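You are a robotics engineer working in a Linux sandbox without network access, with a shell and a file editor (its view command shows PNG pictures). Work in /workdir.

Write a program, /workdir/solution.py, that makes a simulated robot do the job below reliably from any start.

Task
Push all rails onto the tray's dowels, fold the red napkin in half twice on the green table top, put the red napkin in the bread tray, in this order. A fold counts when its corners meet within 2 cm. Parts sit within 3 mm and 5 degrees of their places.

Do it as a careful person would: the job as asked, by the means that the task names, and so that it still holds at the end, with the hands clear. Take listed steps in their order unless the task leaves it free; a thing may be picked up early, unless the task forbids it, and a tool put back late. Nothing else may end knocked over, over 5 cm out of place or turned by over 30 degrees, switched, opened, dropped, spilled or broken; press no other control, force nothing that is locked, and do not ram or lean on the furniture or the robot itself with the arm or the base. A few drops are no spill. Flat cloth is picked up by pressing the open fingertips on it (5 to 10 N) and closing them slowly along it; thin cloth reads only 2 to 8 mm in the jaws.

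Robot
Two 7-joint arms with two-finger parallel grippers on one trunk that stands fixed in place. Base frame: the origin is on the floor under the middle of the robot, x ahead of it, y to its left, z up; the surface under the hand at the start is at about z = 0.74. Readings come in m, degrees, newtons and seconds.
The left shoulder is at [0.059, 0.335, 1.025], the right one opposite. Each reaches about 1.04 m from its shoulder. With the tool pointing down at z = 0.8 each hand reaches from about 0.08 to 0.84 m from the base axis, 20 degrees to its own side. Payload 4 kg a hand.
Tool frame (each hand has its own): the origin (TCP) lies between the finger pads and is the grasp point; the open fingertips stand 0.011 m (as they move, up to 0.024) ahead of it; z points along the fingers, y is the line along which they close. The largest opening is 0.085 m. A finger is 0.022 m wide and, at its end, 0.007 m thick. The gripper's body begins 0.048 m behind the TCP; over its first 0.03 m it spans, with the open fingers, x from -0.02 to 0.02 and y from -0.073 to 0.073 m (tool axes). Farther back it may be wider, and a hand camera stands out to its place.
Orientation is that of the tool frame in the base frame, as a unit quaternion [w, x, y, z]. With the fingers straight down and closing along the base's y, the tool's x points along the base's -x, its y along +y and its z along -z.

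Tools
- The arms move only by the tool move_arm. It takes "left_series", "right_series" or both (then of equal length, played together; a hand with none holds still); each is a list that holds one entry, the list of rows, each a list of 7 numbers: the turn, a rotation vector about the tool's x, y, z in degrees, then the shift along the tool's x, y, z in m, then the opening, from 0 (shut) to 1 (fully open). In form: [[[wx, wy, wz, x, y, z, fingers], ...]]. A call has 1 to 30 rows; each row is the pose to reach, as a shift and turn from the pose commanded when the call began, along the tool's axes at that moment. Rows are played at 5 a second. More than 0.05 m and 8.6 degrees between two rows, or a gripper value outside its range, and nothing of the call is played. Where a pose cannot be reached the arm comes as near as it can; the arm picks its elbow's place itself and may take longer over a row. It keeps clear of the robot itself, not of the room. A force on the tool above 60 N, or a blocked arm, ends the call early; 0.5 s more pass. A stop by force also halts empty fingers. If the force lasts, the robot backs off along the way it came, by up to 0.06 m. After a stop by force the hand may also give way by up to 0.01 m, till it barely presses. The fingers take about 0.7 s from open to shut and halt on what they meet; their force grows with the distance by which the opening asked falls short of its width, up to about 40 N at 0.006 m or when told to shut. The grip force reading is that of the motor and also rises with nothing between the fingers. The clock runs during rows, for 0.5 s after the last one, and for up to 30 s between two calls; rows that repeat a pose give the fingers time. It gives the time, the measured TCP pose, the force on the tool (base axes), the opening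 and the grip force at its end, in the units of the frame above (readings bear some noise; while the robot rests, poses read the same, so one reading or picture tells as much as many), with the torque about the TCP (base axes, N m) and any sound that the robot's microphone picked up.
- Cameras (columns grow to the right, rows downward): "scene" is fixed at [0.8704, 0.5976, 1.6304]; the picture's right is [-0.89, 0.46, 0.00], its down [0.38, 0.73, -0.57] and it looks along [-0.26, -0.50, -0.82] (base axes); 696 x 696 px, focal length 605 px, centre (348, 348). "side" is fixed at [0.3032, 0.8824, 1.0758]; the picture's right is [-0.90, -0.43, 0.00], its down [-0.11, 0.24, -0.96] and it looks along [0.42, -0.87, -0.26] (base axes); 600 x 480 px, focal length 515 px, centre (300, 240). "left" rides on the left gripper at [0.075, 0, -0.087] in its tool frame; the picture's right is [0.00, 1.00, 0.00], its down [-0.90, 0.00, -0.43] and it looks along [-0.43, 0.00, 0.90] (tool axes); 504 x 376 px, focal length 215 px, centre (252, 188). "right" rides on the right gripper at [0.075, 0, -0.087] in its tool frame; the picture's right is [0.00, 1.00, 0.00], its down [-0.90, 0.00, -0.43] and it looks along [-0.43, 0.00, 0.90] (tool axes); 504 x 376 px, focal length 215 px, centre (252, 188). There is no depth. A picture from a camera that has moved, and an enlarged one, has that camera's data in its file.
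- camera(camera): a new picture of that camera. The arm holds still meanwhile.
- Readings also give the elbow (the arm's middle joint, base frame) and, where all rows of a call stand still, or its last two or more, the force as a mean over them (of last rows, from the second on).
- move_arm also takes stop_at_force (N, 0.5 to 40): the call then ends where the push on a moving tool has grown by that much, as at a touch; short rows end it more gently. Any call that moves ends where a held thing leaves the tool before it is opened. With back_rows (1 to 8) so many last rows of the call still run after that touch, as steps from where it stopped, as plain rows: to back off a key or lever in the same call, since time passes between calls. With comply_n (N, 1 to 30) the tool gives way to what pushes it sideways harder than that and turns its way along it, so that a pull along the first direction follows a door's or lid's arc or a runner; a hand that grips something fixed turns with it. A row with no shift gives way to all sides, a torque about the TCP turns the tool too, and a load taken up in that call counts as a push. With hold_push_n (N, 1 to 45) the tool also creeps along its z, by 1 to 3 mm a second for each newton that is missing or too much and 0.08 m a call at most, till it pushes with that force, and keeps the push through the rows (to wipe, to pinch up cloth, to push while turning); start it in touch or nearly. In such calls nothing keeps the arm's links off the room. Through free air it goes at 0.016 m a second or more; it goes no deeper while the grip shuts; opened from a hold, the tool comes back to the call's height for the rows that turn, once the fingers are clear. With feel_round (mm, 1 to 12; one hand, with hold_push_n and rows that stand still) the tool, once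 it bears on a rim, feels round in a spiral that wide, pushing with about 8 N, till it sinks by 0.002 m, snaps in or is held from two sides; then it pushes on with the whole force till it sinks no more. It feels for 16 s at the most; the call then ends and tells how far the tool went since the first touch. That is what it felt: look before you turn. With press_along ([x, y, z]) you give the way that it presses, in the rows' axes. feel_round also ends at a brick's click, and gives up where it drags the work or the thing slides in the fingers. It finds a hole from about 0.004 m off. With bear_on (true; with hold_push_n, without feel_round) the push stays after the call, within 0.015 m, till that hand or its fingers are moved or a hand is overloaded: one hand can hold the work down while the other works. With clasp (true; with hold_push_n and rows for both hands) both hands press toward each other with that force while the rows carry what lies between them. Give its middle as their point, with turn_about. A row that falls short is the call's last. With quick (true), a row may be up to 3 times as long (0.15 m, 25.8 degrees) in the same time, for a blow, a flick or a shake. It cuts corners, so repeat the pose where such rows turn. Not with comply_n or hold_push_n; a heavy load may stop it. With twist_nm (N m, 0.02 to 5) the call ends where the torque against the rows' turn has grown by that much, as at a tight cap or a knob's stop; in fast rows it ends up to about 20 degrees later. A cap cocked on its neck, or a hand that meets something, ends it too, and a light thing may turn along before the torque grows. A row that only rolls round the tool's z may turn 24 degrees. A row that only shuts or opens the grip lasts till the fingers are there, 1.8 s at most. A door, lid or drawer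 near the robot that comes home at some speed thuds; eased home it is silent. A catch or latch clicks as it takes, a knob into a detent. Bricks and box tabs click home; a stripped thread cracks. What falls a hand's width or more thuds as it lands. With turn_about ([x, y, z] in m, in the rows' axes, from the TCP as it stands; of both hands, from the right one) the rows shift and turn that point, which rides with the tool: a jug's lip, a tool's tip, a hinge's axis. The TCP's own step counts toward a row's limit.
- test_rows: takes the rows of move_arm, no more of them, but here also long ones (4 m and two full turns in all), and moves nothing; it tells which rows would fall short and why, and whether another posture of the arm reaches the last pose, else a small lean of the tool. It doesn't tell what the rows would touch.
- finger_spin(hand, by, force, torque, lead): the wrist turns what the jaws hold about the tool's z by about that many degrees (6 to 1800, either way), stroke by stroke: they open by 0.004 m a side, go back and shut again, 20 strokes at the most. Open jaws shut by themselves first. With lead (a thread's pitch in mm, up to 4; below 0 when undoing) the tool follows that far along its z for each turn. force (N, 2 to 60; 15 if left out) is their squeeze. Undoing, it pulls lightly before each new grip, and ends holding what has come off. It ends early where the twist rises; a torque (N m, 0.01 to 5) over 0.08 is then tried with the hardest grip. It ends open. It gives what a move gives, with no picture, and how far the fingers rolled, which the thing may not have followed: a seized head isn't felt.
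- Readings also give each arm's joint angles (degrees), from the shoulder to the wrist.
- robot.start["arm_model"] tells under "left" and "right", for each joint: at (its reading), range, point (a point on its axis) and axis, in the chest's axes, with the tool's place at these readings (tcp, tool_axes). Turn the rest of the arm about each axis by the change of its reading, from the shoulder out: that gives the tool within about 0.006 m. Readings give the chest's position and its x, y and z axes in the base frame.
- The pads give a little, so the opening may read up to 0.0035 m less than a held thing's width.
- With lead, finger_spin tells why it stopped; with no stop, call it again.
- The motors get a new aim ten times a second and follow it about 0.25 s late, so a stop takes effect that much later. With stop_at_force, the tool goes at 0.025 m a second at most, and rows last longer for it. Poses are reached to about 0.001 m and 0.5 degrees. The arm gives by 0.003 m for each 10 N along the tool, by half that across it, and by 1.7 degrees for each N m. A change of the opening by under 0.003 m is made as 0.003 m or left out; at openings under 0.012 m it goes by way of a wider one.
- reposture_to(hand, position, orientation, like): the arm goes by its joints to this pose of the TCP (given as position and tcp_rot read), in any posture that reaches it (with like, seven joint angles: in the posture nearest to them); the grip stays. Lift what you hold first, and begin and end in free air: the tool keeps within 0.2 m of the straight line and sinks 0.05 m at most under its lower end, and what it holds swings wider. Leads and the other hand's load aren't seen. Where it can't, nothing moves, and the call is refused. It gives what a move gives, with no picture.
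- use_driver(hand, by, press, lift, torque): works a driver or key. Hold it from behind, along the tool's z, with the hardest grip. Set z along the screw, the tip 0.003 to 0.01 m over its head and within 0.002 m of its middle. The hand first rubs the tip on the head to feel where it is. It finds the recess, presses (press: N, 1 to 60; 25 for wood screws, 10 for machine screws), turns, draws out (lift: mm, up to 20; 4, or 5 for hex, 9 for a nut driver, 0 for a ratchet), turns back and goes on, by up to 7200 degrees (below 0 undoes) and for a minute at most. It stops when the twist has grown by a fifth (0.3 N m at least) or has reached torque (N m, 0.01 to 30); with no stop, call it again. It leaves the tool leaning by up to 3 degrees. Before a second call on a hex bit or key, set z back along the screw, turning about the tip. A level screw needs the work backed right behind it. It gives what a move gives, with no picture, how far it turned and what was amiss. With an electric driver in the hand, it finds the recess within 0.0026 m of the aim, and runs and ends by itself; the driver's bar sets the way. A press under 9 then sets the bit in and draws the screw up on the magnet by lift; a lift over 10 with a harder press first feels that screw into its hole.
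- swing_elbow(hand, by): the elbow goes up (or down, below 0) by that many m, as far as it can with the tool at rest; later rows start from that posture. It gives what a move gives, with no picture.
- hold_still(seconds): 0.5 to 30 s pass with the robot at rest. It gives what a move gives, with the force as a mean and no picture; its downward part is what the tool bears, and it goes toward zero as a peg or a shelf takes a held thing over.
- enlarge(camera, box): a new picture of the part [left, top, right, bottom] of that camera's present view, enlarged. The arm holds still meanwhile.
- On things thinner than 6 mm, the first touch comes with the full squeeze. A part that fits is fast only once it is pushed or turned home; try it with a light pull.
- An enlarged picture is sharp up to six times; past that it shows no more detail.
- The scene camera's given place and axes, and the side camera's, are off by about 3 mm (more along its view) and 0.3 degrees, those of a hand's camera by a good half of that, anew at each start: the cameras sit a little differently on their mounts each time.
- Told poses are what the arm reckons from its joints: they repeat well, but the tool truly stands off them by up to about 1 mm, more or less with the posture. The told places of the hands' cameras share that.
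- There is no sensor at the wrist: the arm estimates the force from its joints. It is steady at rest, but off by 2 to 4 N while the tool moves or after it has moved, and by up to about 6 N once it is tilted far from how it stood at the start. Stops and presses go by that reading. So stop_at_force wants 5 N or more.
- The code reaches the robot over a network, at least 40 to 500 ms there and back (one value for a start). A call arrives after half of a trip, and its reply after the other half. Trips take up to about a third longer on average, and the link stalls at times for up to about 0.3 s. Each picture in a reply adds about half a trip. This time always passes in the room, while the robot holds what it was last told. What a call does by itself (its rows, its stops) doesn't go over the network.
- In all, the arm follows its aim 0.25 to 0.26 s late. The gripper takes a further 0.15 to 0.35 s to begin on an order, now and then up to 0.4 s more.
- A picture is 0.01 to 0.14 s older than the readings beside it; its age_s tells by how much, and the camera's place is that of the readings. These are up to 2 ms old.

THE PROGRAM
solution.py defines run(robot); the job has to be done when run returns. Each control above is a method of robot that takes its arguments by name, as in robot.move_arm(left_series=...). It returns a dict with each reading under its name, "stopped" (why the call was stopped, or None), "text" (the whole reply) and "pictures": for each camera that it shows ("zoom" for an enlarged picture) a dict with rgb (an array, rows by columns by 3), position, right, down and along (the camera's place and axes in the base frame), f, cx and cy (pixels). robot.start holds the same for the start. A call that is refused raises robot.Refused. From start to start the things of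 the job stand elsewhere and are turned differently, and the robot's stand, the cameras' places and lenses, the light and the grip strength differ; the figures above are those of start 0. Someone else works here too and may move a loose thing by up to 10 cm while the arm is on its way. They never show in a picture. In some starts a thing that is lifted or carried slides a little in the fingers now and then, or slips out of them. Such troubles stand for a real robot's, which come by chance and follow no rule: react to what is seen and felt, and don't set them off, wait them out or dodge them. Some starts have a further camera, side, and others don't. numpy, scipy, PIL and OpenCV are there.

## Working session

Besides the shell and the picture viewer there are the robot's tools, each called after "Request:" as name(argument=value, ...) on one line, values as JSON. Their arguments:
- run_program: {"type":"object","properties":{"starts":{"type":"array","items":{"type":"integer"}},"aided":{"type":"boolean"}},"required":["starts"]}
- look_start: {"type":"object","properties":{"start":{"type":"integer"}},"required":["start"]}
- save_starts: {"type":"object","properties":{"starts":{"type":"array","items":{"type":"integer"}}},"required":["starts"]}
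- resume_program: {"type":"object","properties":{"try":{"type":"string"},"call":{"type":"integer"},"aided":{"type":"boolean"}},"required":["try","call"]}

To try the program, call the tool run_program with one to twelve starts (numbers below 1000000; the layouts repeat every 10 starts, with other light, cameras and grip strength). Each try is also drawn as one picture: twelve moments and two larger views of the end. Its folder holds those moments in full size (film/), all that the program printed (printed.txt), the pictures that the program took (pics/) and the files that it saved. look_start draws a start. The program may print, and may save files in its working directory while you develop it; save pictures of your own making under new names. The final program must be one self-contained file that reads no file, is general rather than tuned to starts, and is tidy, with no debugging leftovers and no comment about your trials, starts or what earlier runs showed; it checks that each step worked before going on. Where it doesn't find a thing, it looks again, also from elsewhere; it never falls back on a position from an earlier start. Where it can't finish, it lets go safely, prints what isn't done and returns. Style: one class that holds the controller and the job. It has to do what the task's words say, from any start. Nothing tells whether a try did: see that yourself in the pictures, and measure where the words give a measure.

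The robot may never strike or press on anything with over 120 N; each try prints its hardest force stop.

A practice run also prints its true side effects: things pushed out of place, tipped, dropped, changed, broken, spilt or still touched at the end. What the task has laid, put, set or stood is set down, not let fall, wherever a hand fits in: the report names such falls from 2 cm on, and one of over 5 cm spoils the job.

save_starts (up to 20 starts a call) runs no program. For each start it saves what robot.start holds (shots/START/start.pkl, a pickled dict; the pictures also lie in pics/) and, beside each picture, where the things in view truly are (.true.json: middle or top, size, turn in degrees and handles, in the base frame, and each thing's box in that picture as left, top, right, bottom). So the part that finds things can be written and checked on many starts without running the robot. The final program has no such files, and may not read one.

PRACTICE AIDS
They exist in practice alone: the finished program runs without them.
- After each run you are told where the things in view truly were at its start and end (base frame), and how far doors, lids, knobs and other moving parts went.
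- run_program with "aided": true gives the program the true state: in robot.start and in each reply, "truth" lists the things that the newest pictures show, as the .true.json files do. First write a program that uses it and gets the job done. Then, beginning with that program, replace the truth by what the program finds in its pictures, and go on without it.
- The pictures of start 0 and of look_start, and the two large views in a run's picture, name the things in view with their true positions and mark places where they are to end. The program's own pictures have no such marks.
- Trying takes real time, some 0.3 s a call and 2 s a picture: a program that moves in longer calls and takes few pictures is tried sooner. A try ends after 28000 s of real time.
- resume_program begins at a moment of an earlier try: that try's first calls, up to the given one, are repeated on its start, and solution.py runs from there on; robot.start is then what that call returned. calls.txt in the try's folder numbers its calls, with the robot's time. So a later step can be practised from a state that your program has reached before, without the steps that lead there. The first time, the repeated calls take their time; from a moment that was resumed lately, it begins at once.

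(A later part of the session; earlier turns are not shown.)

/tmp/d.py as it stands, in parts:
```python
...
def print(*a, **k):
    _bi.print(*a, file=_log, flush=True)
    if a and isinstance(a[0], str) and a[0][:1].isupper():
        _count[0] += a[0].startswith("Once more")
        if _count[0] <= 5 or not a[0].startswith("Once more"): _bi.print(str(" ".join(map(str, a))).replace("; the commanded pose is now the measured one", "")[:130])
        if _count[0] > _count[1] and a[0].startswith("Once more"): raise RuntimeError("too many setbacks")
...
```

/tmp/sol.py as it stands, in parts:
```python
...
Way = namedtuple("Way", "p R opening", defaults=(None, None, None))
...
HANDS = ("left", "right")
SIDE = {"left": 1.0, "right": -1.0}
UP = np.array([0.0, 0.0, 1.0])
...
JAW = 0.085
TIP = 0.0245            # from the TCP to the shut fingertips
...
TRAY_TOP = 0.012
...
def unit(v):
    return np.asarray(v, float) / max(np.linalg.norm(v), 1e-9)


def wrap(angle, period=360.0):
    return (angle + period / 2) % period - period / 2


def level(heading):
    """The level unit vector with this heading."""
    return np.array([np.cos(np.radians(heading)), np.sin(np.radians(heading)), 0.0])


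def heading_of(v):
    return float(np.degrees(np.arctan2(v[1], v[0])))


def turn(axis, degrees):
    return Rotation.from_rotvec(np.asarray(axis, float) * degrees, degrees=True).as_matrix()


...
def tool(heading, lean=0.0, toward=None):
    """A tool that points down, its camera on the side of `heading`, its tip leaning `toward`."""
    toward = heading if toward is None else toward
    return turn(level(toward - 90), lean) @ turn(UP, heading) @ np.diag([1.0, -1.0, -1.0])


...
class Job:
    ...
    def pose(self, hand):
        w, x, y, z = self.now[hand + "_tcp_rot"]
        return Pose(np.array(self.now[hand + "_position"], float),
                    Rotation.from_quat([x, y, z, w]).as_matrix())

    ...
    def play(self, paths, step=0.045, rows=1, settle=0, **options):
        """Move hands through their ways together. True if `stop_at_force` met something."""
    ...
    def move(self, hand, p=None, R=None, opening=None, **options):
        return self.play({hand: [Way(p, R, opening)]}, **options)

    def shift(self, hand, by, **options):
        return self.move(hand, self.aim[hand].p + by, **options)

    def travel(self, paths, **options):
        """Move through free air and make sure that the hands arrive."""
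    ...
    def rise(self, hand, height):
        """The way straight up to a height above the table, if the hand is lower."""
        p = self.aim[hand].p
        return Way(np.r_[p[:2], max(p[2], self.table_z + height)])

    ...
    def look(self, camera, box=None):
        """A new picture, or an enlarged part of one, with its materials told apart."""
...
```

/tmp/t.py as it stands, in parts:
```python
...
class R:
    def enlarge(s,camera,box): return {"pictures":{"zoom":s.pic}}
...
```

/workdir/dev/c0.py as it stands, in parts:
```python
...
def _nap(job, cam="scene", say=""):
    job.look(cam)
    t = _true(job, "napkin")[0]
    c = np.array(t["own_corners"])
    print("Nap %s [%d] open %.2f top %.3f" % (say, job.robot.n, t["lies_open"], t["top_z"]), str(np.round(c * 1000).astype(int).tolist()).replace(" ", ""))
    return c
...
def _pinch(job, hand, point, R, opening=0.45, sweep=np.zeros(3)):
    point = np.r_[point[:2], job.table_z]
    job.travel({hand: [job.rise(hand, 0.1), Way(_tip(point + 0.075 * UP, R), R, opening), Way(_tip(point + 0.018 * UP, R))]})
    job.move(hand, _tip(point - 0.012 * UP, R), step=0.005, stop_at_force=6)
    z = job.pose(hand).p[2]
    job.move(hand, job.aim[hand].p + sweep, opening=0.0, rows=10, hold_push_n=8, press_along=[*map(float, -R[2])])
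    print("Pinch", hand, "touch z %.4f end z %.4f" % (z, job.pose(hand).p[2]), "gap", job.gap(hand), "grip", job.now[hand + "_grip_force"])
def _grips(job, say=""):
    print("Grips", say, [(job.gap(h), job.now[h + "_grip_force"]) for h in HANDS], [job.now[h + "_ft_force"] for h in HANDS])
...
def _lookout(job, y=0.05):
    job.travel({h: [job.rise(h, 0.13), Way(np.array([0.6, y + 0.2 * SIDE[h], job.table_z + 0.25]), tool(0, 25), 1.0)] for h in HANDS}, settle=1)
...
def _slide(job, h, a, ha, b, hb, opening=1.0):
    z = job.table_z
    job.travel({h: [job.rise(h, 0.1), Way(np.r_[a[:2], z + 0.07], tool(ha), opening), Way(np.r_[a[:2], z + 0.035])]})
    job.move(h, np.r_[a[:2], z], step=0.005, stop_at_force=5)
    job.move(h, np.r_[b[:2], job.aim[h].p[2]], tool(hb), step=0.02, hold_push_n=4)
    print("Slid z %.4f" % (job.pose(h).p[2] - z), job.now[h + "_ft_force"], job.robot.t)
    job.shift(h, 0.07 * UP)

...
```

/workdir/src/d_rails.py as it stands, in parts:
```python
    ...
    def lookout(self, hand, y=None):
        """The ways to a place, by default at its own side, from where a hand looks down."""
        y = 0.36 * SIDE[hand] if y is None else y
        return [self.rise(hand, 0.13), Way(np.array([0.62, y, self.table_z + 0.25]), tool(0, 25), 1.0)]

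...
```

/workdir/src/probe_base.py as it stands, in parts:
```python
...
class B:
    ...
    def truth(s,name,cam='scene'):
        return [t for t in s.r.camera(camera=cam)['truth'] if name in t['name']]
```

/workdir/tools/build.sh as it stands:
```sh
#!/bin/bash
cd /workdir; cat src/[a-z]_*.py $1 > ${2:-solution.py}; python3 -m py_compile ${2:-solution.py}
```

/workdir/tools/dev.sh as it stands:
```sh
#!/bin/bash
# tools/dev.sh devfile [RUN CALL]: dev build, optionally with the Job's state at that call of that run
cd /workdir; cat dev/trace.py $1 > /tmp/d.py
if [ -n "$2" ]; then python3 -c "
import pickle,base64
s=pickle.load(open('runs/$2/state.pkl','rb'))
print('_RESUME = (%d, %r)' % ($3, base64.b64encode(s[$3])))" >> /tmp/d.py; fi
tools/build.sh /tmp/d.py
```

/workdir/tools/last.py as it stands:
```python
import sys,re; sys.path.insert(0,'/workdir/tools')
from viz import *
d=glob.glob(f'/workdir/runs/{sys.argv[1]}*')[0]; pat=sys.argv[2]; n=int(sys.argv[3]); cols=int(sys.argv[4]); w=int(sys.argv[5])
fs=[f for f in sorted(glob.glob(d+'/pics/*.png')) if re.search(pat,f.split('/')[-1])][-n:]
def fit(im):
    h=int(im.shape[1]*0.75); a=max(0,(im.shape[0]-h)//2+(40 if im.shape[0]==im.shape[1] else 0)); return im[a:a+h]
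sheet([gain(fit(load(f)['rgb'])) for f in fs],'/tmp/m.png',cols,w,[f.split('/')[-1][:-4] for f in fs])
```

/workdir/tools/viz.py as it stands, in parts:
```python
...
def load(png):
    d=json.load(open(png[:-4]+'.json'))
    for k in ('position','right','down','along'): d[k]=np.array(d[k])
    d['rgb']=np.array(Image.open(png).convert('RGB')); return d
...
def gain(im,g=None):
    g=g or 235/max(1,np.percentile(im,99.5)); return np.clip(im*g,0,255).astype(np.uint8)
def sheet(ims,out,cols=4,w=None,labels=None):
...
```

View /tmp/m.png

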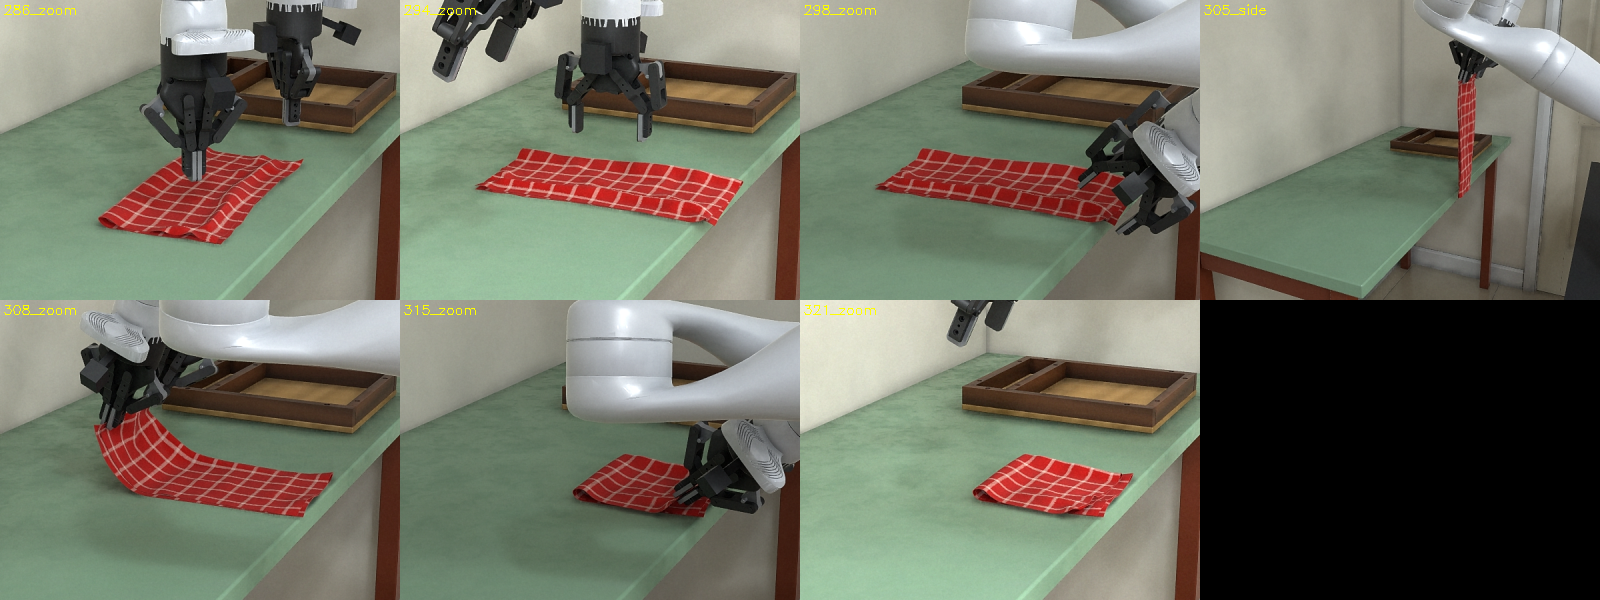

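```bash
cd /workdir; cat dev/c1.py; echo ------; cat dev/c2.py; echo -----; for r in 027 029 030 032; do echo "== $r"; cat runs/${r}_start5/log.txt | cut -c1-200 | head -24; done; ls runs/027_start5
```

```text
def _both(f): return {h: f(h, SIDE[h]) for h in HANDS}
def _layfold(job, W, yc, lo, hi, head=135, inward=0):
    z = job.table_z
    def way(s, x, dz, lean=0): return Way(np.array([x, yc + s * W / 2, z + dz]), turn([0, -1, 0], lean) @ tool(s * head, -inward))
    job.play(_both(lambda h, s: [way(s, 0.55, 0.35)]), step=0.04)
    _grips(job, "hung"); _nap(job, say="hung"); _cams(job)
    job.play(_both(lambda h, s: [way(s, 0.44, 0.35), way(s, 0.44, 0.24), way(s, 0.6, 0.16, 5), way(s, 0.79, 0.09, 20)]), step=0.035)
    c = _nap(job, say="laid"); _cams(job)
    x = c[lo, 0].mean()
    job.play(_both(lambda h, s: [way(s, x + 0.17, 0.145, 10), way(s, x + 0.06, 0.06)]), step=0.025, settle=1)
    c = _nap(job, say="near"); _cams(job)
    ends = sorted(c[lo], key=lambda p: -p[1])
    mid, along = (ends[0] + ends[1]) / 2, unit((ends[0] - ends[1]) * [1, 1, 0])
    job.play(_both(lambda h, s: [Way(np.r_[(mid + s * W / 2 * along + 0.016 * np.cross(along, UP))[:2], z + TIP + 0.006])]), step=0.012, settle=1)
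    print("At", [np.round(job.pose(h).p, 3) for h in HANDS])
    _grips(job, "over"); _nap(job, say="over"); _cams(job)
    job.play({h: [Way(opening=0.55), Way(job.aim[h].p + 0.08 * UP)] for h in HANDS}, step=0.02, rows=4)
    _lookout(job, yc)
    c = _nap(job, say="fold"); _cams(job)
    return c
def _main(job):
    c = _nap(job, say="start")
    A, B = c[3], c[2]
    job.travel({"left": job.lookout("left")})
    inl, inr = level(-62), level(92)
    _pinch(job, "right", B + 0.022 * inr, tool(heading_of(-inr)), 0.55)
    _pinch(job, "left", A + 0.022 * inl, tool(heading_of(-inl)), 0.55)
    job.play({h: [Way(job.aim[h].p + 0.12 * UP)] for h in HANDS}, step=0.04)
    _layfold(job, 0.275, 0.05, [0, 1], [3, 2])
------
def _pinchv(job, hand, point, R, opening=0.45, sweep=np.zeros(3)):
    point = np.r_[point[:2], job.table_z]
    job.travel({hand: [job.rise(hand, 0.1), Way(_tip(point + 0.075 * UP, R), R, opening), Way(_tip(point + 0.018 * UP, R))]})
    job.move(hand, _tip(point - 0.012 * UP, R), step=0.005, stop_at_force=6)
    z = job.pose(hand).p[2]; job.look(hand)
    job.move(hand, job.aim[hand].p + sweep, opening=0.0, rows=10, hold_push_n=8, press_along=[*map(float, -R[2])])
    job.look(hand)
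    print("Pinch", hand, "touch z %.4f end z %.4f" % (z, job.pose(hand).p[2]), "gap", job.gap(hand), "grip", job.now[hand + "_grip_force"], job.now[hand + "_ft_force"])
    job.shift(hand, 0.03 * UP); job.look(hand); _nap(job); _grips(job)
    job.shift(hand, -0.028 * UP); job.move(hand, opening=0.5, rows=4); job.shift(hand, 0.06 * UP); job.look(hand)
def _main(job):
    job.travel({"left": job.lookout("left")})
    for depth, turn_, op in ((0.022, -90, 0.45), (0.022, 0, 0.45), (0.03, -90, 0.6), (0.015, -90, 0.6)):
        B = _nap(job)[2]
        _pinchv(job, "right", B + depth * level(92), tool(92 + turn_), op)
-----
== 027
Nap start [196] open 0.32 top 0.804 [[727,-55,741],[767,-117,759],[688,-214,741],[616,12,741]]
      [199] row 6 (right hand): touch 
Pinch right touch z 0.7630 end z 0.7653 gap 0.002 grip 43.6
      [202] row 6 (left hand): touch 
Pinch left touch z 0.7634 end z 0.7657 gap 0.002 grip 43.6
Grips hung [(0.002, 43.7), (0.002, 43.8)] [[-0.7, -2.8, -0.2], [1.1, 2.4, -1.3]]
Nap hung [206] open 0.13 top 1.089 [[556,189,785],[612,-93,806],[541,-95,1089],[540,195,1078]]
Nap laid [211] open 0.74 top 0.829 [[562,204,741],[581,-118,741],[782,-95,826],[782,196,815]]
Nap near [216] open 0.53 top 0.799 [[561,204,741],[581,-118,741],[623,-95,799],[620,196,788]]
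At [array([0.576, 0.181, 0.766]), array([ 0.596, -0.093,  0.77 ])]
Grips over [(0.002, 44.1), (0.002, 43.4)] [[-0.3, -2.5, 0.0], [1.2, 1.1, 0.3]]
Nap over [221] open 0.49 top 0.769 [[544,201,742],[579,-118,741],[588,-101,769],[567,189,760]]
Nap fold [228] open 0.49 top 0.765 [[544,200,741],[579,-118,741],[584,-101,765],[565,193,759]]
END call 231 t 338.7
== 029
Nap start [232] open 0.48 top 0.761 [[555,201,741],[581,-118,741],[566,-109,757],[571,202,748]]
      [234] row 5 (right hand): touch 
Pat z 0.0013 [0.7, -0.4, 1.3]
Nap pat right [236] open 0.48 top 0.761 [[555,201,741],[581,-118,741],[564,-111,749],[571,202,749]]
      [238] row 5 (left hand): touch 
Pat z 0.0014 [-0.5, -0.7, 1.0]
Nap pat left [240] open 0.49 top 0.754 [[555,201,741],[581,-118,741],[564,-111,749],[559,204,741]]
      [246] row 5 (left hand): touch 
Pinch left touch z 0.7651 end z 0.7677 gap 0.0036 grip 15.0
Grips  [(0.0032, 14.2), (0.0852, 0.0)] [[0.5, 0.6, -0.3], [0.1, -1.3, 2.5]]
Nap up [251] open 0.33 top 0.886 [[553,193,741],[594,-7,866],[566,-5,886],[558,197,744]]
Grips  [(0.0032, 13.6), (0.0852, 0.1)] [[-1.5, 2.0, -0.9], [0.4, -0.9, 2.2]]
Nap over [254] open 0.25 top 0.781 [[553,194,741],[568,166,779],[550,184,775],[559,198,745]]
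Nap fold2 [260] open 0.26 top 0.769 [[553,194,741],[574,182,769],[553,196,744],[557,199,741]]
END call 262 t 375.6
== 030
Nap start [244] open 0.49 top 0.754 [[555,201,741],[581,-118,741],[564,-111,749],[559,204,741]]
      [247] row 6 (right hand): touch 
Flap right touch -0.0006 end 0.0011 gap 0.0027 grip 9.0 t 358.9
      [252] row 5 (left hand): touch 
Flap left touch -0.0006 end 0.0014 gap 0.0024 grip 38.3 t 366.4
Nap pinched [255] open 0.45 top 0.765 [[571,192,741],[582,-91,741],[568,-93,757],[577,195,743]]
Grips  [(0.0024, 38.6), (0.0027, 8.9)] [[-0.9, -1.2, -1.1], [3.3, -2.5, 1.8]]
Nap up [257] open 0.28 top 0.888 [[572,197,741],[576,27,866],[563,24,880],[578,200,743]]
Grips  [(0.0024, 38.0), (0.0027, 7.9)] [[-2.3, -0.1, -0.4], [2.1, -1.9, 2.0]]
Nap over [262] open 0.24 top 0.788 [[571,197,741],[570,161,768],[556,164,782],[578,201,746]]
At [array([0.693, 0.179, 0.787]), array([0.574, 0.172, 0.793])] [array([0.694, 0.175, 0.793]), array([0.574, 0.172, 0.792])]
Nap fold2 [269] open 0.26 top 0.775 [[571,197,741],[567,182,762],[549,200,745],[578,202,741]]
END call 271 t 384.5
== 032
Nap start [271] open 0.26 top 0.775 [[571,197,741],[567,182,762],[549,200,745],[578,202,741]]
      [273] row 5 (left hand): touch 
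Pat z 0.0024 [0.9, -0.3, 1.1]
Nap pat [275] open 0.26 top 0.775 [[572,197,741],[567,181,759],[548,198,748],[577,202,741]]
      [277] row 5 (left hand): touch 
Pat z 0.0024 [-0.2, -0.2, -0.1]
Nap pat [279] open 0.26 top 0.774 [[572,197,741],[568,181,759],[549,198,748],[577,202,741]]
      [281] row 5 (left hand): touch 
Pat z 0.0034 [-0.2, 0.7, 1.2]
Nap pat [283] open 0.26 top 0.772 [[572,196,741],[578,179,752],[549,200,743],[577,202,741]]
Nap  [286] open 0.26 top 0.772 [[572,196,741],[578,179,752],[549,200,743],[577,202,741]]
      [288] row 6 (right hand): touch 
Flap right touch -0.0003 end 0.0013 gap 0.0041 grip 43.5 t 410.1
Nap pinched [291] open 0.24 top 0.775 [[583,194,741],[587,174,764],[565,201,741],[587,195,745]]
Grips  [(0.0848, 0.0), (0.0041, 43.1)] [[-0.6, -1.0, -1.0], [1.5, -1.2, 0.9]]
Nap up [294] open 0.08 top 0.967 [[584,90,933],[588,72,957],[565,97,934],[587,93,940]]
Nap touch [297] open 0.08 top 0.916 [[599,-474,892],[607,-493,914],[580,-469,896],[603,-473,900]]
Nap down [299] open 0.23 top 0.794 [[603,-344,760],[608,-350,790],[586,-335,760],[607,-338,769]]
Nap end [305] open 0.25 top 0.779 [[594,-331,753],[599,-340,766],[577,-321,753],[596,-329,753]]
END call 305 t 432.4
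calls.txt
film
film.png
log.txt
pics
printed.txt
solution.py
state.pkl
```

```bash
cd /workdir; python3 - <<'E'
import sys; sys.path.insert(0,'tools')
from viz import *
import re
ims=[];lab=[]
for r,n in (('029',6),('032',6)):
    d=glob.glob(f'runs/{r}*')[0]
    fs=[f for f in sorted(glob.glob(d+'/pics/*.png')) if re.search('zoom|left|right',f.split('/')[-1])][-n:]
    for f in fs: ims.append(gain(load(f)['rgb'])); lab.append(r+' '+f.split('/')[-1][:-4])
sheet(ims,'/tmp/m.png',4,400,lab)
E
```

```text
(no output)
```

View /tmp/m.png

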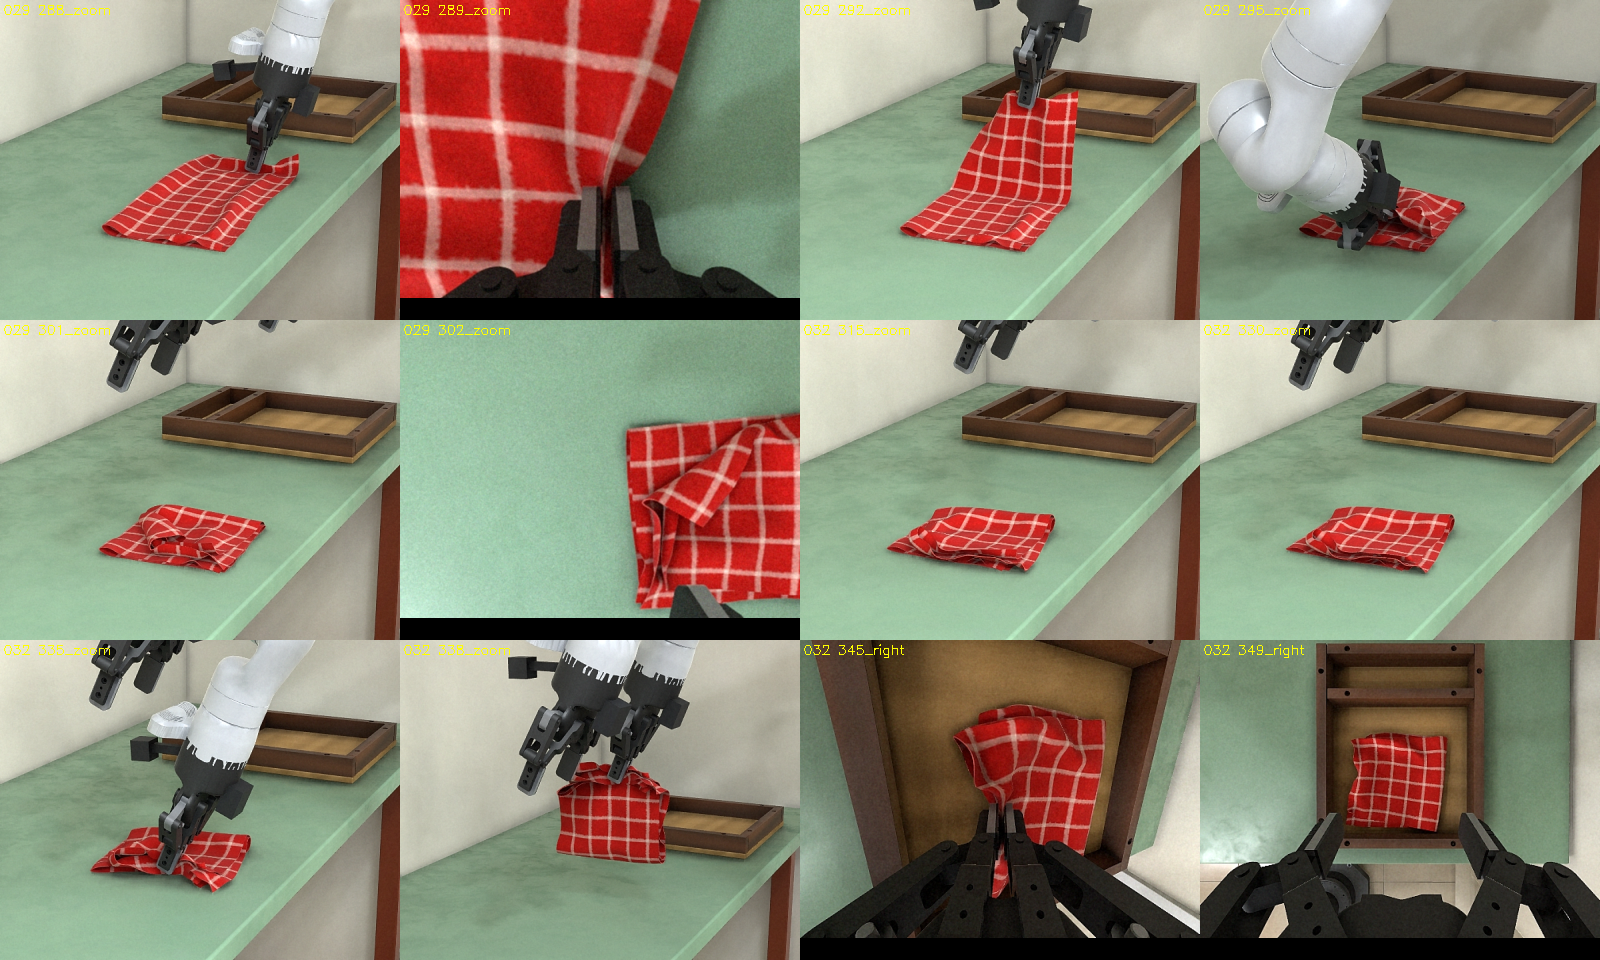

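```bash
cd /workdir
cat > dev/c4.py <<'E'

def _R(h, lean, splay, heading=0.0): return turn(UP, heading) @ turn([0, -1, 0], lean) @ tool(90 * SIDE[h], -splay)
def _w(h, e, lean, splay, heading=0.0, op=None):
    R = _R(h, lean, splay, heading); return Way(np.asarray(e, float) - TIP * R[:, 2], R, op)
def _edges(job, E, heading, splay, capture=0.028, opening=0.5):
    z = job.table_z; f = level(heading); half = opening * JAW / 2
    P = {h: np.r_[(e + (capture - half) * f)[:2], z + 0.011 * np.sin(np.radians(splay))] for h, e in E.items()}
    job.travel({h: [job.rise(h, 0.1), _w(h, P[h] + 0.07 * UP, 0, splay, heading, opening)] for h in E}, settle=1)
    for h in E: job.look(h)
    job.play({h: [_w(h, P[h] - 0.001 * UP, 0, splay, heading)] for h in E}, step=0.02)
    R = job.aim[list(E)[0]].R; down = [*map(float, -R[2])]
    job.play({h: [Way()] for h in E}, rows=5, hold_push_n=7, press_along=down)
    print("Press", [round(job.pose(h).p[2] - z, 4) for h in E], [job.now[h + "_ft_force"] for h in E])
    job.play({h: [Way(job.aim[h].p + (half - 0.004) * f, opening=0.0)] for h in E}, rows=8, hold_push_n=7, press_along=down)
    _grips(job, "pinched"); _nap(job, say="pinched"); job.look("side", _SB) if "side" in job.robot.start["pictures"] else job.look("scene", _CB)
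    return {h: job.pose(h).p + TIP * job.pose(h).R[:, 2] for h in E}
_CB = [150, 230, 420, 500]
def _pic(job):
    try: job.robot.enlarge(camera="side", box=_SB)
    except Exception: job.robot.enlarge(camera="scene", box=_CB)
def _spread(job, A, ha, B, hb, yc):
    z = job.table_z
    job.travel({"left": job.lookout("left")})
    _pinch(job, "right", B + 0.022 * level(hb), tool(wrap(hb + 180)), 0.55)
    _pinch(job, "left", A + 0.022 * level(ha), tool(wrap(ha + 180)), 0.55)
    job.play({h: [Way(job.aim[h].p + 0.12 * UP)] for h in HANDS}, step=0.04)
    def go(*pts, **k):
        def way(s, x, dz, lean):
            R = turn([0, -1, 0], lean) @ tool(s * 135); return Way(np.array([x, yc + s * 0.1375, z + dz]) - TIP * R[:, 2], R)
        job.play({h: [way(SIDE[h], *p) for p in pts] for h in HANDS}, **k)
    go((0.55, 0.34, 0), step=0.04); _grips(job, "hung"); _nap(job, say="hung")
    go((0.6, 0.27, 5), (0.7, 0.17, 15), (0.84, 0.02, 30), step=0.035); _nap(job, say="laid")
    job.play({h: [Way(opening=0.5), Way(job.aim[h].p + [0, 0, 0.08])] for h in HANDS}, step=0.03, rows=3)
    _lookout(job, yc); c = _nap(job, say="spread"); _pic(job)
    return c
def _fold(job, held, low, splay, insets, yc, capture=0.028):
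    z = job.table_z
    along = unit((held[0] - held[1]) * [1, 1, 0]); heading = heading_of(along) - 90
    E = {"left": held[0] - insets[0] * along, "right": held[1] + insets[1] * along}
    T = _edges(job, E, heading, splay, capture)
    W = np.linalg.norm((T["left"] - T["right"])[:2])
    def go(*pts, **k): job.play({h: [_w(h, [x, yc + SIDE[h] * W / 2, z + dz], lean, splay) for x, dz, lean in pts] for h in HANDS}, **k)
    job.play({h: [Way(job.aim[h].p + [0.005, 0, 0.04])] for h in HANDS}, step=0.02)
    go((0.62, 0.2, 10), (0.57, 0.325, 10), step=0.04); _grips(job, "hung"); _nap(job, say="hung"); _pic(job)
    go((0.6, 0.29, 15), (0.68, 0.24, 20), (0.81, 0.11, 30), step=0.035); c = _nap(job, say="laid"); _pic(job)
    x = low(c)[0][0]
    go((x + 0.15, 0.125, 30), (x + 0.075, 0.05, 45), step=0.025, settle=1); c = _nap(job, say="near"); job.look("left"); job.look("right")
    ends = low(c)
    along = unit((ends[0] - ends[1]) * [1, 1, 0]); out = np.cross(along, UP); heading = heading_of(out)
    mid = (ends[0] - insets[0] * along + ends[1] + insets[1] * along) / 2
    G = {h: np.r_[(mid + SIDE[h] * W / 2 * along + (capture + 0.002) * out)[:2], z + 0.017] for h in HANDS}
    job.play({h: [_w(h, G[h], 50, splay, heading)] for h in HANDS}, step=0.015, settle=1); _nap(job, say="over"); _pic(job); job.look("left")
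    print("At", [np.round(job.pose(h).p + TIP * job.pose(h).R[:, 2], 3) for h in HANDS])
    job.play({h: [Way(opening=0.17)] for h in HANDS}, settle=1)
    job.play({h: [Way(job.aim[h].p - 0.045 * out + [0, 0, 0.012]), Way(job.aim[h].p - 0.05 * out + [0, 0.02 * SIDE[h], 0.08])] for h in HANDS}, step=0.015)
    _lookout(job, yc); c = _nap(job, say="fold"); _pic(job); job.look("left")
    return c
def _carry(job, edge, heading):
    z = job.table_z; h = "right"
    job.travel({"left": job.lookout("left")})
    E = _edges(job, {h: edge}, heading, 0)[h]
    t = job.tray.p + [-0.035, edge[1] - _carry.mid, 0]; f = z + TRAY_TOP
    def go(*pts, **k): job.play({h: [_w(h, p, lean, 0) for p, lean in pts]}, **k)
    go((E + [0.005, 0, 0.04], 0), (E + [0.06, 0, 0.21], 10), step=0.035); _pic(job); _nap(job, say="up")
    go(([t[0] + 0.085, t[1], f + 0.2], 15), ([t[0] + 0.085, t[1], f + 0.15], 15), step=0.04, settle=1)
    go(([t[0] + 0.04, t[1], f + 0.11], 20), ([t[0] - 0.045, t[1], f + 0.018], 35), step=0.02, settle=1); _nap(job, say="down"); job.look(h)
    job.move(h, opening=0.2, settle=1)
    job.shift(h, -0.07 * job.aim[h].R[:, 2], step=0.015)
    job.travel({h: [Way(np.r_[t[:2] + [-0.1, 0], z + 0.2], tool(0, 25), 1.0)]}); job.look(h); _nap(job, say="end")
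def _main(job):
    yc = 0.0
    c = _nap(job, say="start")
    c = _spread(job, c[3], -62, c[2], 92, yc)
    c = _fold(job, [c[0], c[1]], lambda c: [c[3], c[2]], 0, (0.022, 0.022), yc)
    along = unit((c[3] - c[2]) * [1, 1, 0]); out = np.cross(along, UP)
    job.travel({"left": job.lookout("left")})
    _slide(job, "right", c.mean(0) + 0.075 * out, heading_of(out), np.array([0.715, yc + 0.005]), -90)
    c = _nap(job, say="turned")
    a, b = (c[1] + c[2]) / 2, (c[0] + c[3]) / 2; f = unit((b - a) * [1, 1, 0]); s = np.cross(UP, f)
    def low(c): return [(c[0] + c[3]) / 2, (c[0] + c[3]) / 2 - [0, 0.16, 0]]
    c = _fold(job, [a, a - 0.16 * s], low, 13, (0.02, 0.025), yc)
    m = c.mean(0); _carry.mid = m[1] - 0.08
    _carry(job, m - [0, 0.055, 0], 0.0)
E
cat dev/c0.py dev/c4.py > /tmp/e.py; sed -i 's/job.look("side", _SB) if "side" in job.robot.start\["pictures"\] else job.look("scene", _CB)/_pic(job)/' /tmp/e.py dev/c4.py; tools/dev.sh /tmp/e.py 024_start3 202; tail -3 runs/024_start3/calls.txt
```

```text
231 391.2 s camera
232 391.6 s camera
233 392.1 s camera
```

Request:
resume_program(try="024_start3", call=202, aided=true)

```text
start 3: the program ran to its end; ended at 517 s after 105 calls; force stops 0; side effects: none; picture: runs/035_start3/film.png
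truly, at the start (base frame, m): short tray rail middle [0.714, 0.057, 0.755], turned 26.0 degrees; short tray rail middle [0.641, 0.372, 0.755], turned -151.0 degrees; short tray rail middle [0.694, 0.165, 0.755], turned 12.0 degrees; long tray rail middle [0.701, 0.235, 0.755], turned -4.0 degrees; long tray rail middle [0.726, 0.281, 0.755], turned -1.0 degrees; red napkin middle [0.696, -0.13, 0.758], its own corners [[0.727, -0.105, 0.741], [0.767, -0.167, 0.759], [0.688, -0.264, 0.741], [0.616, -0.038, 0.741]], 32% lying open; green table top top [0.77, -0.13, 0.74], turned -90.0 degrees; bread tray inside top [0.675, -0.465, 0.752], turned -90.0 degrees; bread tray middle [0.71, -0.465, 0.758], turned -90.0 degrees
truly, at the end (base frame, m): short tray rail middle [0.867, -0.472, 0.767], turned -91.0 degrees; short tray rail middle [0.556, -0.465, 0.767], turned 89.0 degrees; short tray rail middle [0.797, -0.47, 0.767], turned -91.0 degrees; long tray rail middle [0.709, -0.594, 0.767], turned -1.0 degrees; long tray rail middle [0.714, -0.343, 0.767], turned -1.0 degrees; red napkin middle [0.714, -0.342, 0.768], its own corners [[0.665, -0.296, 0.774], [0.732, -0.326, 0.768], [0.641, -0.456, 0.776], [0.693, -0.245, 0.748]], 25% lying open; green table top top [0.77, -0.13, 0.74], turned -90.0 degrees; bread tray inside top [0.676, -0.468, 0.752], turned -91.0 degrees; bread tray middle [0.712, -0.469, 0.758], turned -91.0 degrees
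150,763]]
Nap spread [219] open 0.87 top 0.768 [[588,185,744],[569,-136,741],[836,-144,764],[855,163,761]]
Press [np.float64(0.0226), np.float64(0.0228)] [[-1.3, 0.2, 7.1], [0.3, 0.3, 6.5]]
Grips pinched [(0.002, 30.7), (0.002, 30.8)] [[-3.3, -0.4, 8.4], [-2.6, -0.3, 7.5]]
Nap pinched [227] open 0.83 top 0.767 [[612,177,761],[594,-135,741],[833,-145,763],[851,164,760]]
Grips hung [(0.002, 31.1), (0.002, 30.6)] [[-0.5, -0.9, 1.4], [-1.6, 0.4, 0.1]]
Nap hung [231] open 0.09 top 1.080 [[568,155,1080],[571,-159,1059],[568,-162,762],[577,159,769]]
Nap laid [234] open 0.71 top 0.862 [[800,156,862],[810,-160,843],[597,-167,741],[603,157,741]]
Nap near [237] open 0.52 top 0.800 [[663,155,800],[678,-159,783],[597,-167,741],[603,157,741]]
Nap over [241] open 0.47 top 0.765 [[616,150,765],[627,-164,750],[596,-167,741],[604,157,741]]
At [array([0.631, 0.133, 0.751]), array([ 0.627, -0.145,  0.751])]
Nap fold [248] open 0.48 top 0.758 [[607,154,750],[617,-164,742],[596,-166,741],[608,156,741]]
Slid z 0.0122 [-0.3, 0.3, 4.3] 438.2
Nap turned [256] open 0.48 top 0.757 [[871,88,750],[553,54,742],[550,69,741],[873,102,741]]
Press [np.float64(0.0251), np.float64(0.0237)] [[-1.3, -0.8, 6.2], [-3.4, 0.1, 6.8]]
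Grips pinched [(0.002, 31.0), (0.0, 25.0)] [[-4.7, -1.1, 8.8], [-6.1, -0.2, 7.8]]
Nap pinched [264] open 0.45 top 0.758 [[865,92,750],[577,49,741],[546,63,741],[867,99,741]]
Grips hung [(0.002, 31.0), (0.0, 25.1)] [[-0.4, -0.9, -0.5], [-1.0, -0.4, -0.2]]
Nap hung [268] open 0.14 top 1.066 [[578,97,761],[571,65,1056],[573,27,814],[644,42,741]]
Nap laid [271] open 0.24 top 0.848 [[578,75,750],[811,65,839],[634,2,750],[651,37,740]]
Nap near [274] open 0.21 top 0.789 [[576,74,749],[692,65,780],[634,2,750],[651,37,740]]
Nap over [278] open 0.20 top 0.782 [[566,70,748],[646,43,748],[615,-9,757],[641,27,740]]
At [array([0.643, 0.036, 0.751]), array([ 0.644, -0.078,  0.754])]
Nap fold [285] open 0.21 top 0.779 [[541,69,748],[624,51,748],[592,-9,756],[618,27,740]]
Press [np.float64(0.0246)] [[-1.4, -0.6, 7.3]]
Grips pinched [(0.0853, 0.1), (0.0088, 13.8)] [[-0.5, 0.3, -0.6], [-2.8, 0.8, 7.4]]
Nap pinched [294] open 0.18 top 0.784 [[545,58,748],[634,49,760],[618,-8,749],[631,33,740]]
Nap up [298] open 0.15 top 0.958 [[572,40,777],[664,7,759],[702,-35,932],[637,29,740]]
Nap down [301] open 0.25 top 0.815 [[665,-297,774],[732,-326,767],[641,-459,783],[694,-245,748]]
Nap end [307] open 0.25 top 0.815 [[665,-296,774],[732,-326,768],[641,-456,776],[693,-245,748]]
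END call 307 t 515.9
```

```bash
cd /workdir; head -12 runs/035_start3/log.txt | cut -c1-200; python3 tools/last.py 035 "zoom" 12 4 400
```

```text
Nap start [203] open 0.32 top 0.804 [[727,-105,741],[767,-167,759],[688,-264,741],[616,-38,741]]
      [206] row 6 (right hand): touch 
Pinch right touch z 0.7629 end z 0.7654 gap 0.0088 grip 22.2
      [209] row 6 (left hand): touch 
Pinch left touch z 0.7624 end z 0.7652 gap 0.0024 grip 4.7
Grips hung [(0.0024, 4.3), (0.0088, 22.0)] [[-1.8, -0.6, 0.3], [-1.2, -0.3, 0.2]]
Nap hung [213] open 0.12 top 1.093 [[555,168,793],[563,-138,780],[544,-151,1093],[539,148,1090]]
Nap laid [215] open 0.84 top 0.773 [[588,185,744],[569,-136,741],[828,-148,768],[822,150,763]]
Nap spread [219] open 0.87 top 0.768 [[588,185,744],[569,-136,741],[836,-144,764],[855,163,761]]
Press [np.float64(0.0226), np.float64(0.0228)] [[-1.3, 0.2, 7.1], [0.3, 0.3, 6.5]]
Grips pinched [(0.002, 30.7), (0.002, 30.8)] [[-3.3, -0.4, 8.4], [-2.6, -0.3, 7.5]]
Nap pinched [227] open 0.83 top 0.767 [[612,177,761],[594,-135,741],[833,-145,763],[851,164,760]]
```

View /tmp/m.png

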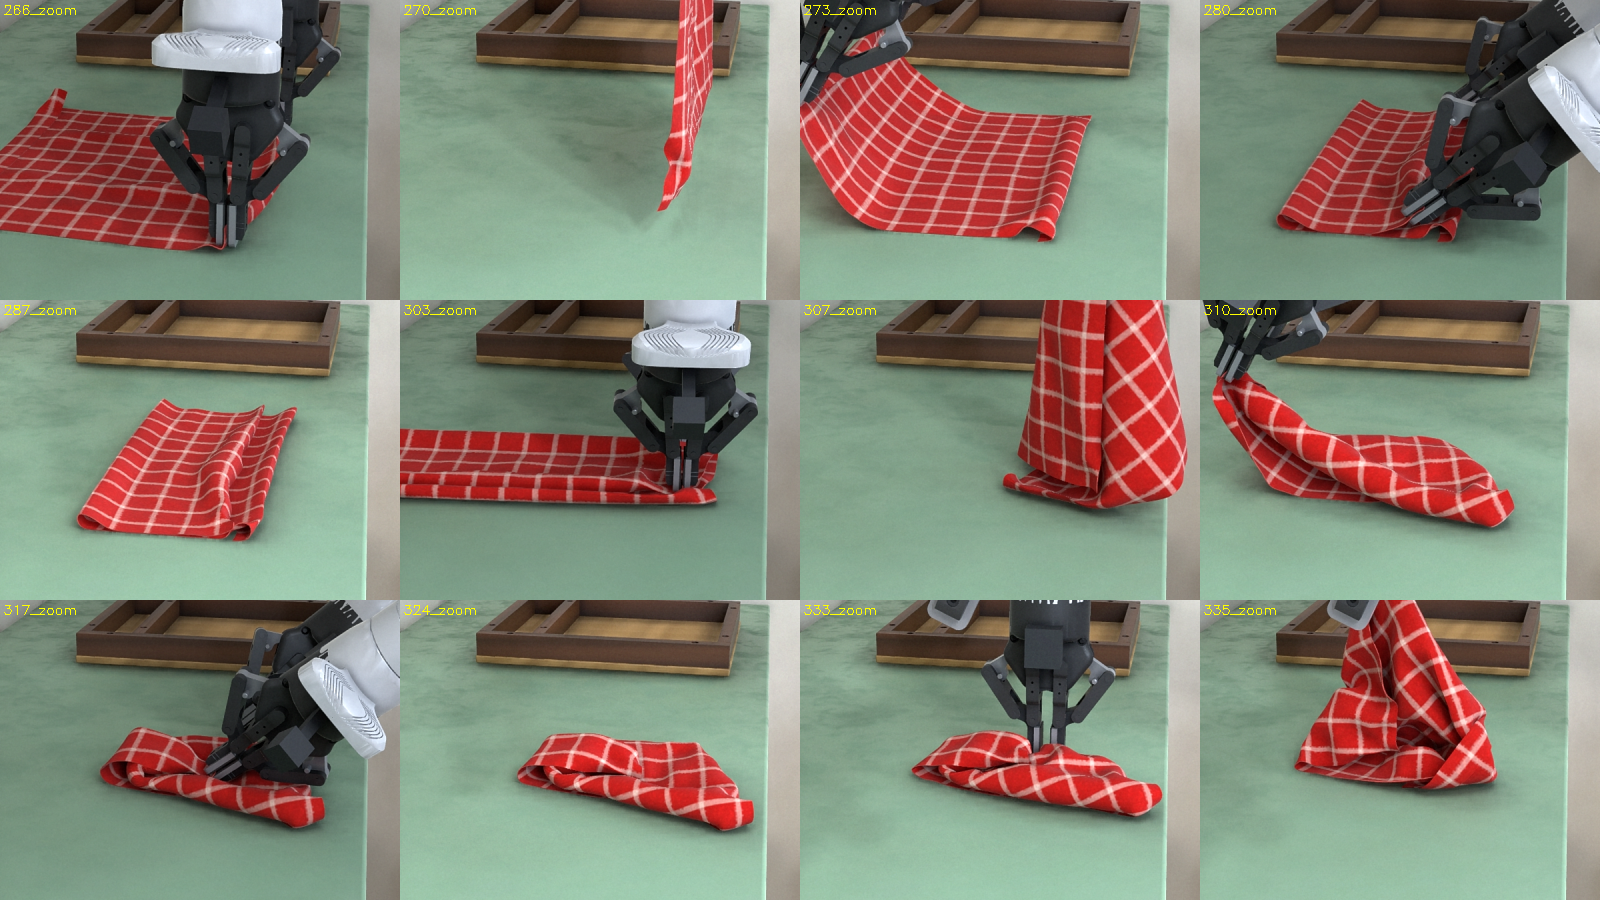

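```bash
cd /workdir; ls runs/035_start3/pics/*.png | xargs -n1 basename | tail -62 | tr '\n' ' '; python3 - <<'E'
import sys; sys.path.insert(0,'tools')
from viz import *
ims=[];lab=[]
for n in ('255','260','261','276','277','281','288','297','298'):
    for f in glob.glob(f'runs/035_start3/pics/{n}_*.png'):
        ims.append(gain(load(f)['rgb'])); lab.append(f.split('/')[-1][:-4])
sheet(ims,'/tmp/m.png',3,480,lab)
E
```

```text
239_zoom.png 240_scene.png 251_scene.png 253_scene.png 257_scene.png 258_zoom.png 260_left.png 261_right.png 265_scene.png 266_zoom.png 269_scene.png 270_zoom.png 272_scene.png 273_zoom.png 275_scene.png 276_left.png 277_right.png 279_scene.png 280_zoom.png 281_left.png 286_scene.png 287_zoom.png 288_left.png 294_scene.png 297_left.png 298_right.png 302_scene.png 303_zoom.png 306_scene.png 307_zoom.png 309_scene.png 310_zoom.png 312_scene.png 313_left.png 314_right.png 316_scene.png 317_zoom.png 318_left.png 323_scene.png 324_zoom.png 325_left.png 328_right.png 332_scene.png 333_zoom.png 335_zoom.png 336_scene.png 339_scene.png 340_right.png 344_right.png 345_scene.png 
```

View /tmp/m.png

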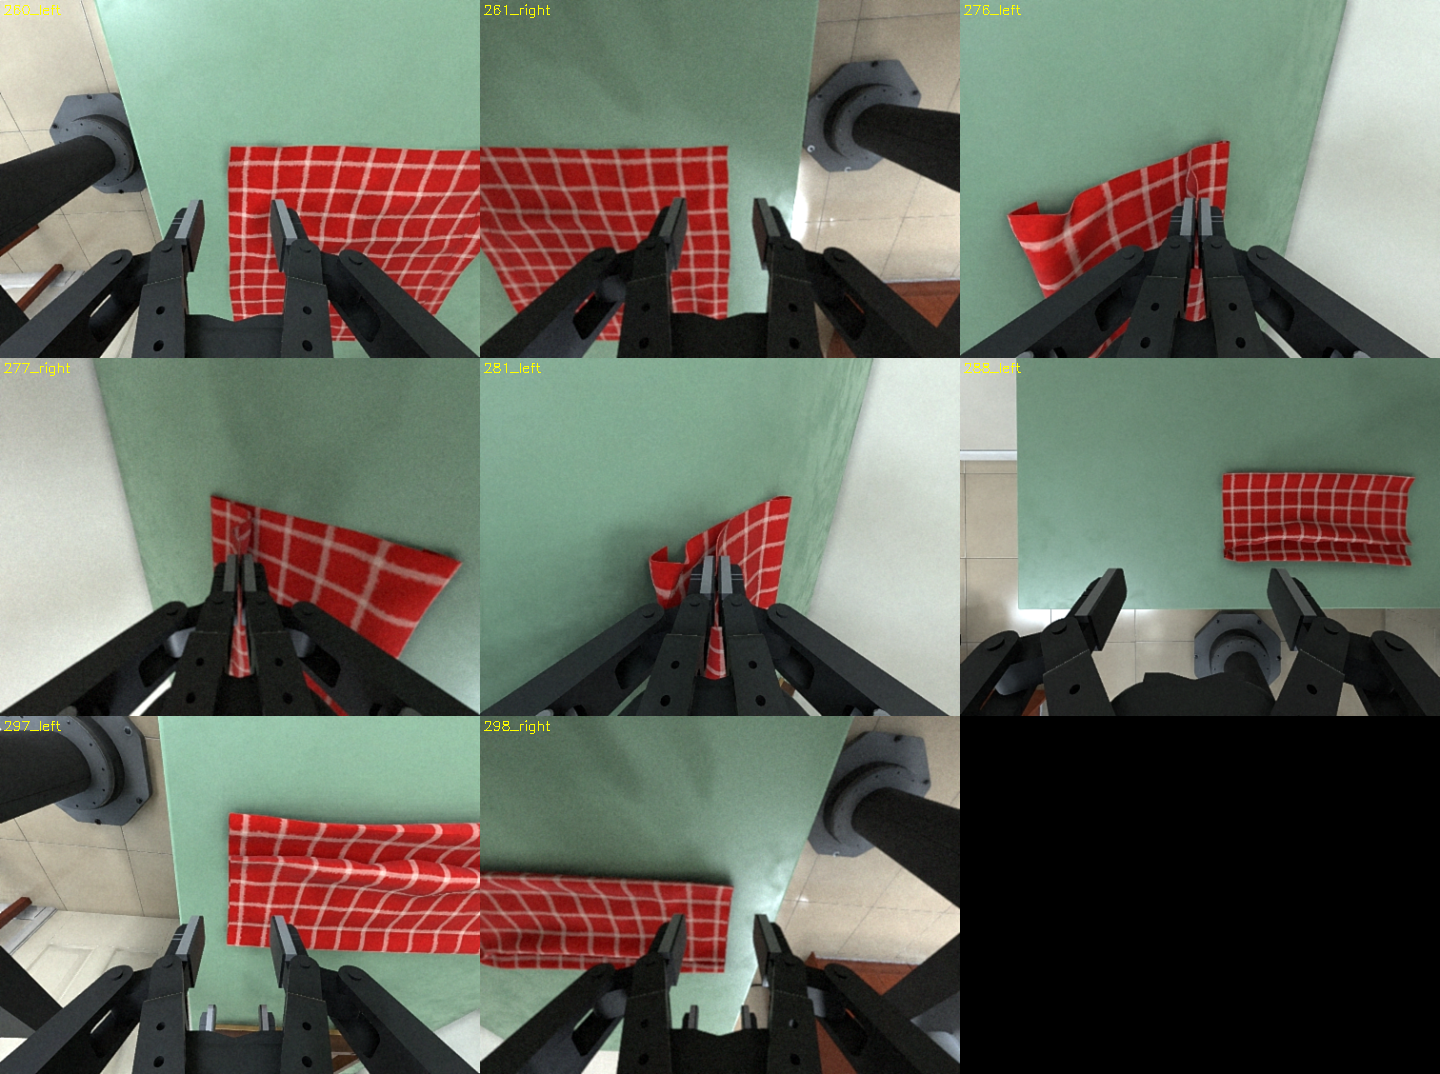

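```bash
cd /workdir
python3 - <<'E'
s=open('/workdir/dev/c4.py').read()
s=s.replace('''go((0.62, 0.2, 10), (0.57, 0.325, 10), step=0.04); _grips(job, "hung"); _nap(job, say="hung"); _pic(job)
    go((0.6, 0.29, 15), (0.68, 0.24, 20), (0.81, 0.11, 30), step=0.035)''','''go((0.6, 0.2, 0), (0.55, 0.32, 0), (0.46, 0.32, 0), step=0.04); _grips(job, "hung"); _nap(job, say="hung")
    go((0.47, 0.25, 0), (0.58, 0.24, 10), (0.68, 0.2, 20), (0.81, 0.11, 30), step=0.035)''')
s=s.replace("go((x + 0.15, 0.125, 30), (x + 0.075, 0.05, 45)","go((x + 0.15, 0.125, 15), (x + 0.075, 0.05, 0)")
s=s.replace("(capture + 0.002) * out)[:2], z + 0.017]","(capture + 0.004) * out)[:2], z + (0.012 if splay else 0.009)]").replace("_w(h, G[h], 50, splay, heading)","_w(h, G[h], 0, splay, heading)")
s=s.replace('''    job.play({h: [Way(opening=0.17)] for h in HANDS}, settle=1)
    job.play({h: [Way(job.aim[h].p - 0.045 * out + [0, 0, 0.012]), Way(job.aim[h].p - 0.05 * out + [0, 0.02 * SIDE[h], 0.08])] for h in HANDS}, step=0.015)''','''    job.play({h: [Way(job.aim[h].p - 0.012 * out, opening=0.5)] for h in HANDS}, rows=4, settle=1); _nap(job, say="open"); _pic(job)
    job.play({h: [Way(job.aim[h].p + 0.07 * UP)] for h in HANDS}, step=0.02)''')
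s=s.replace("    c = _spread(job, c[3], -62, c[2], 92, yc)\n","")
s=s.replace("(0.02, 0.025), yc)","(0.02, 0.03), yc)")
s=s.replace('''([t[0] - 0.045, t[1], f + 0.018], 35)''','''([t[0] - 0.05, t[1], f + 0.012], 0)''').replace("f + 0.11], 20)","f + 0.11], 10)").replace("job.move(h, opening=0.2, settle=1)","job.move(h, job.aim[h].p - [0.008, 0, 0], opening=0.45, rows=4, settle=1)")
open('/workdir/dev/c4.py','w').write(s)
E
cat dev/c0.py dev/c4.py > /tmp/e.py; tools/dev.sh /tmp/e.py 035_start3 219
```

```text
(no output)
```

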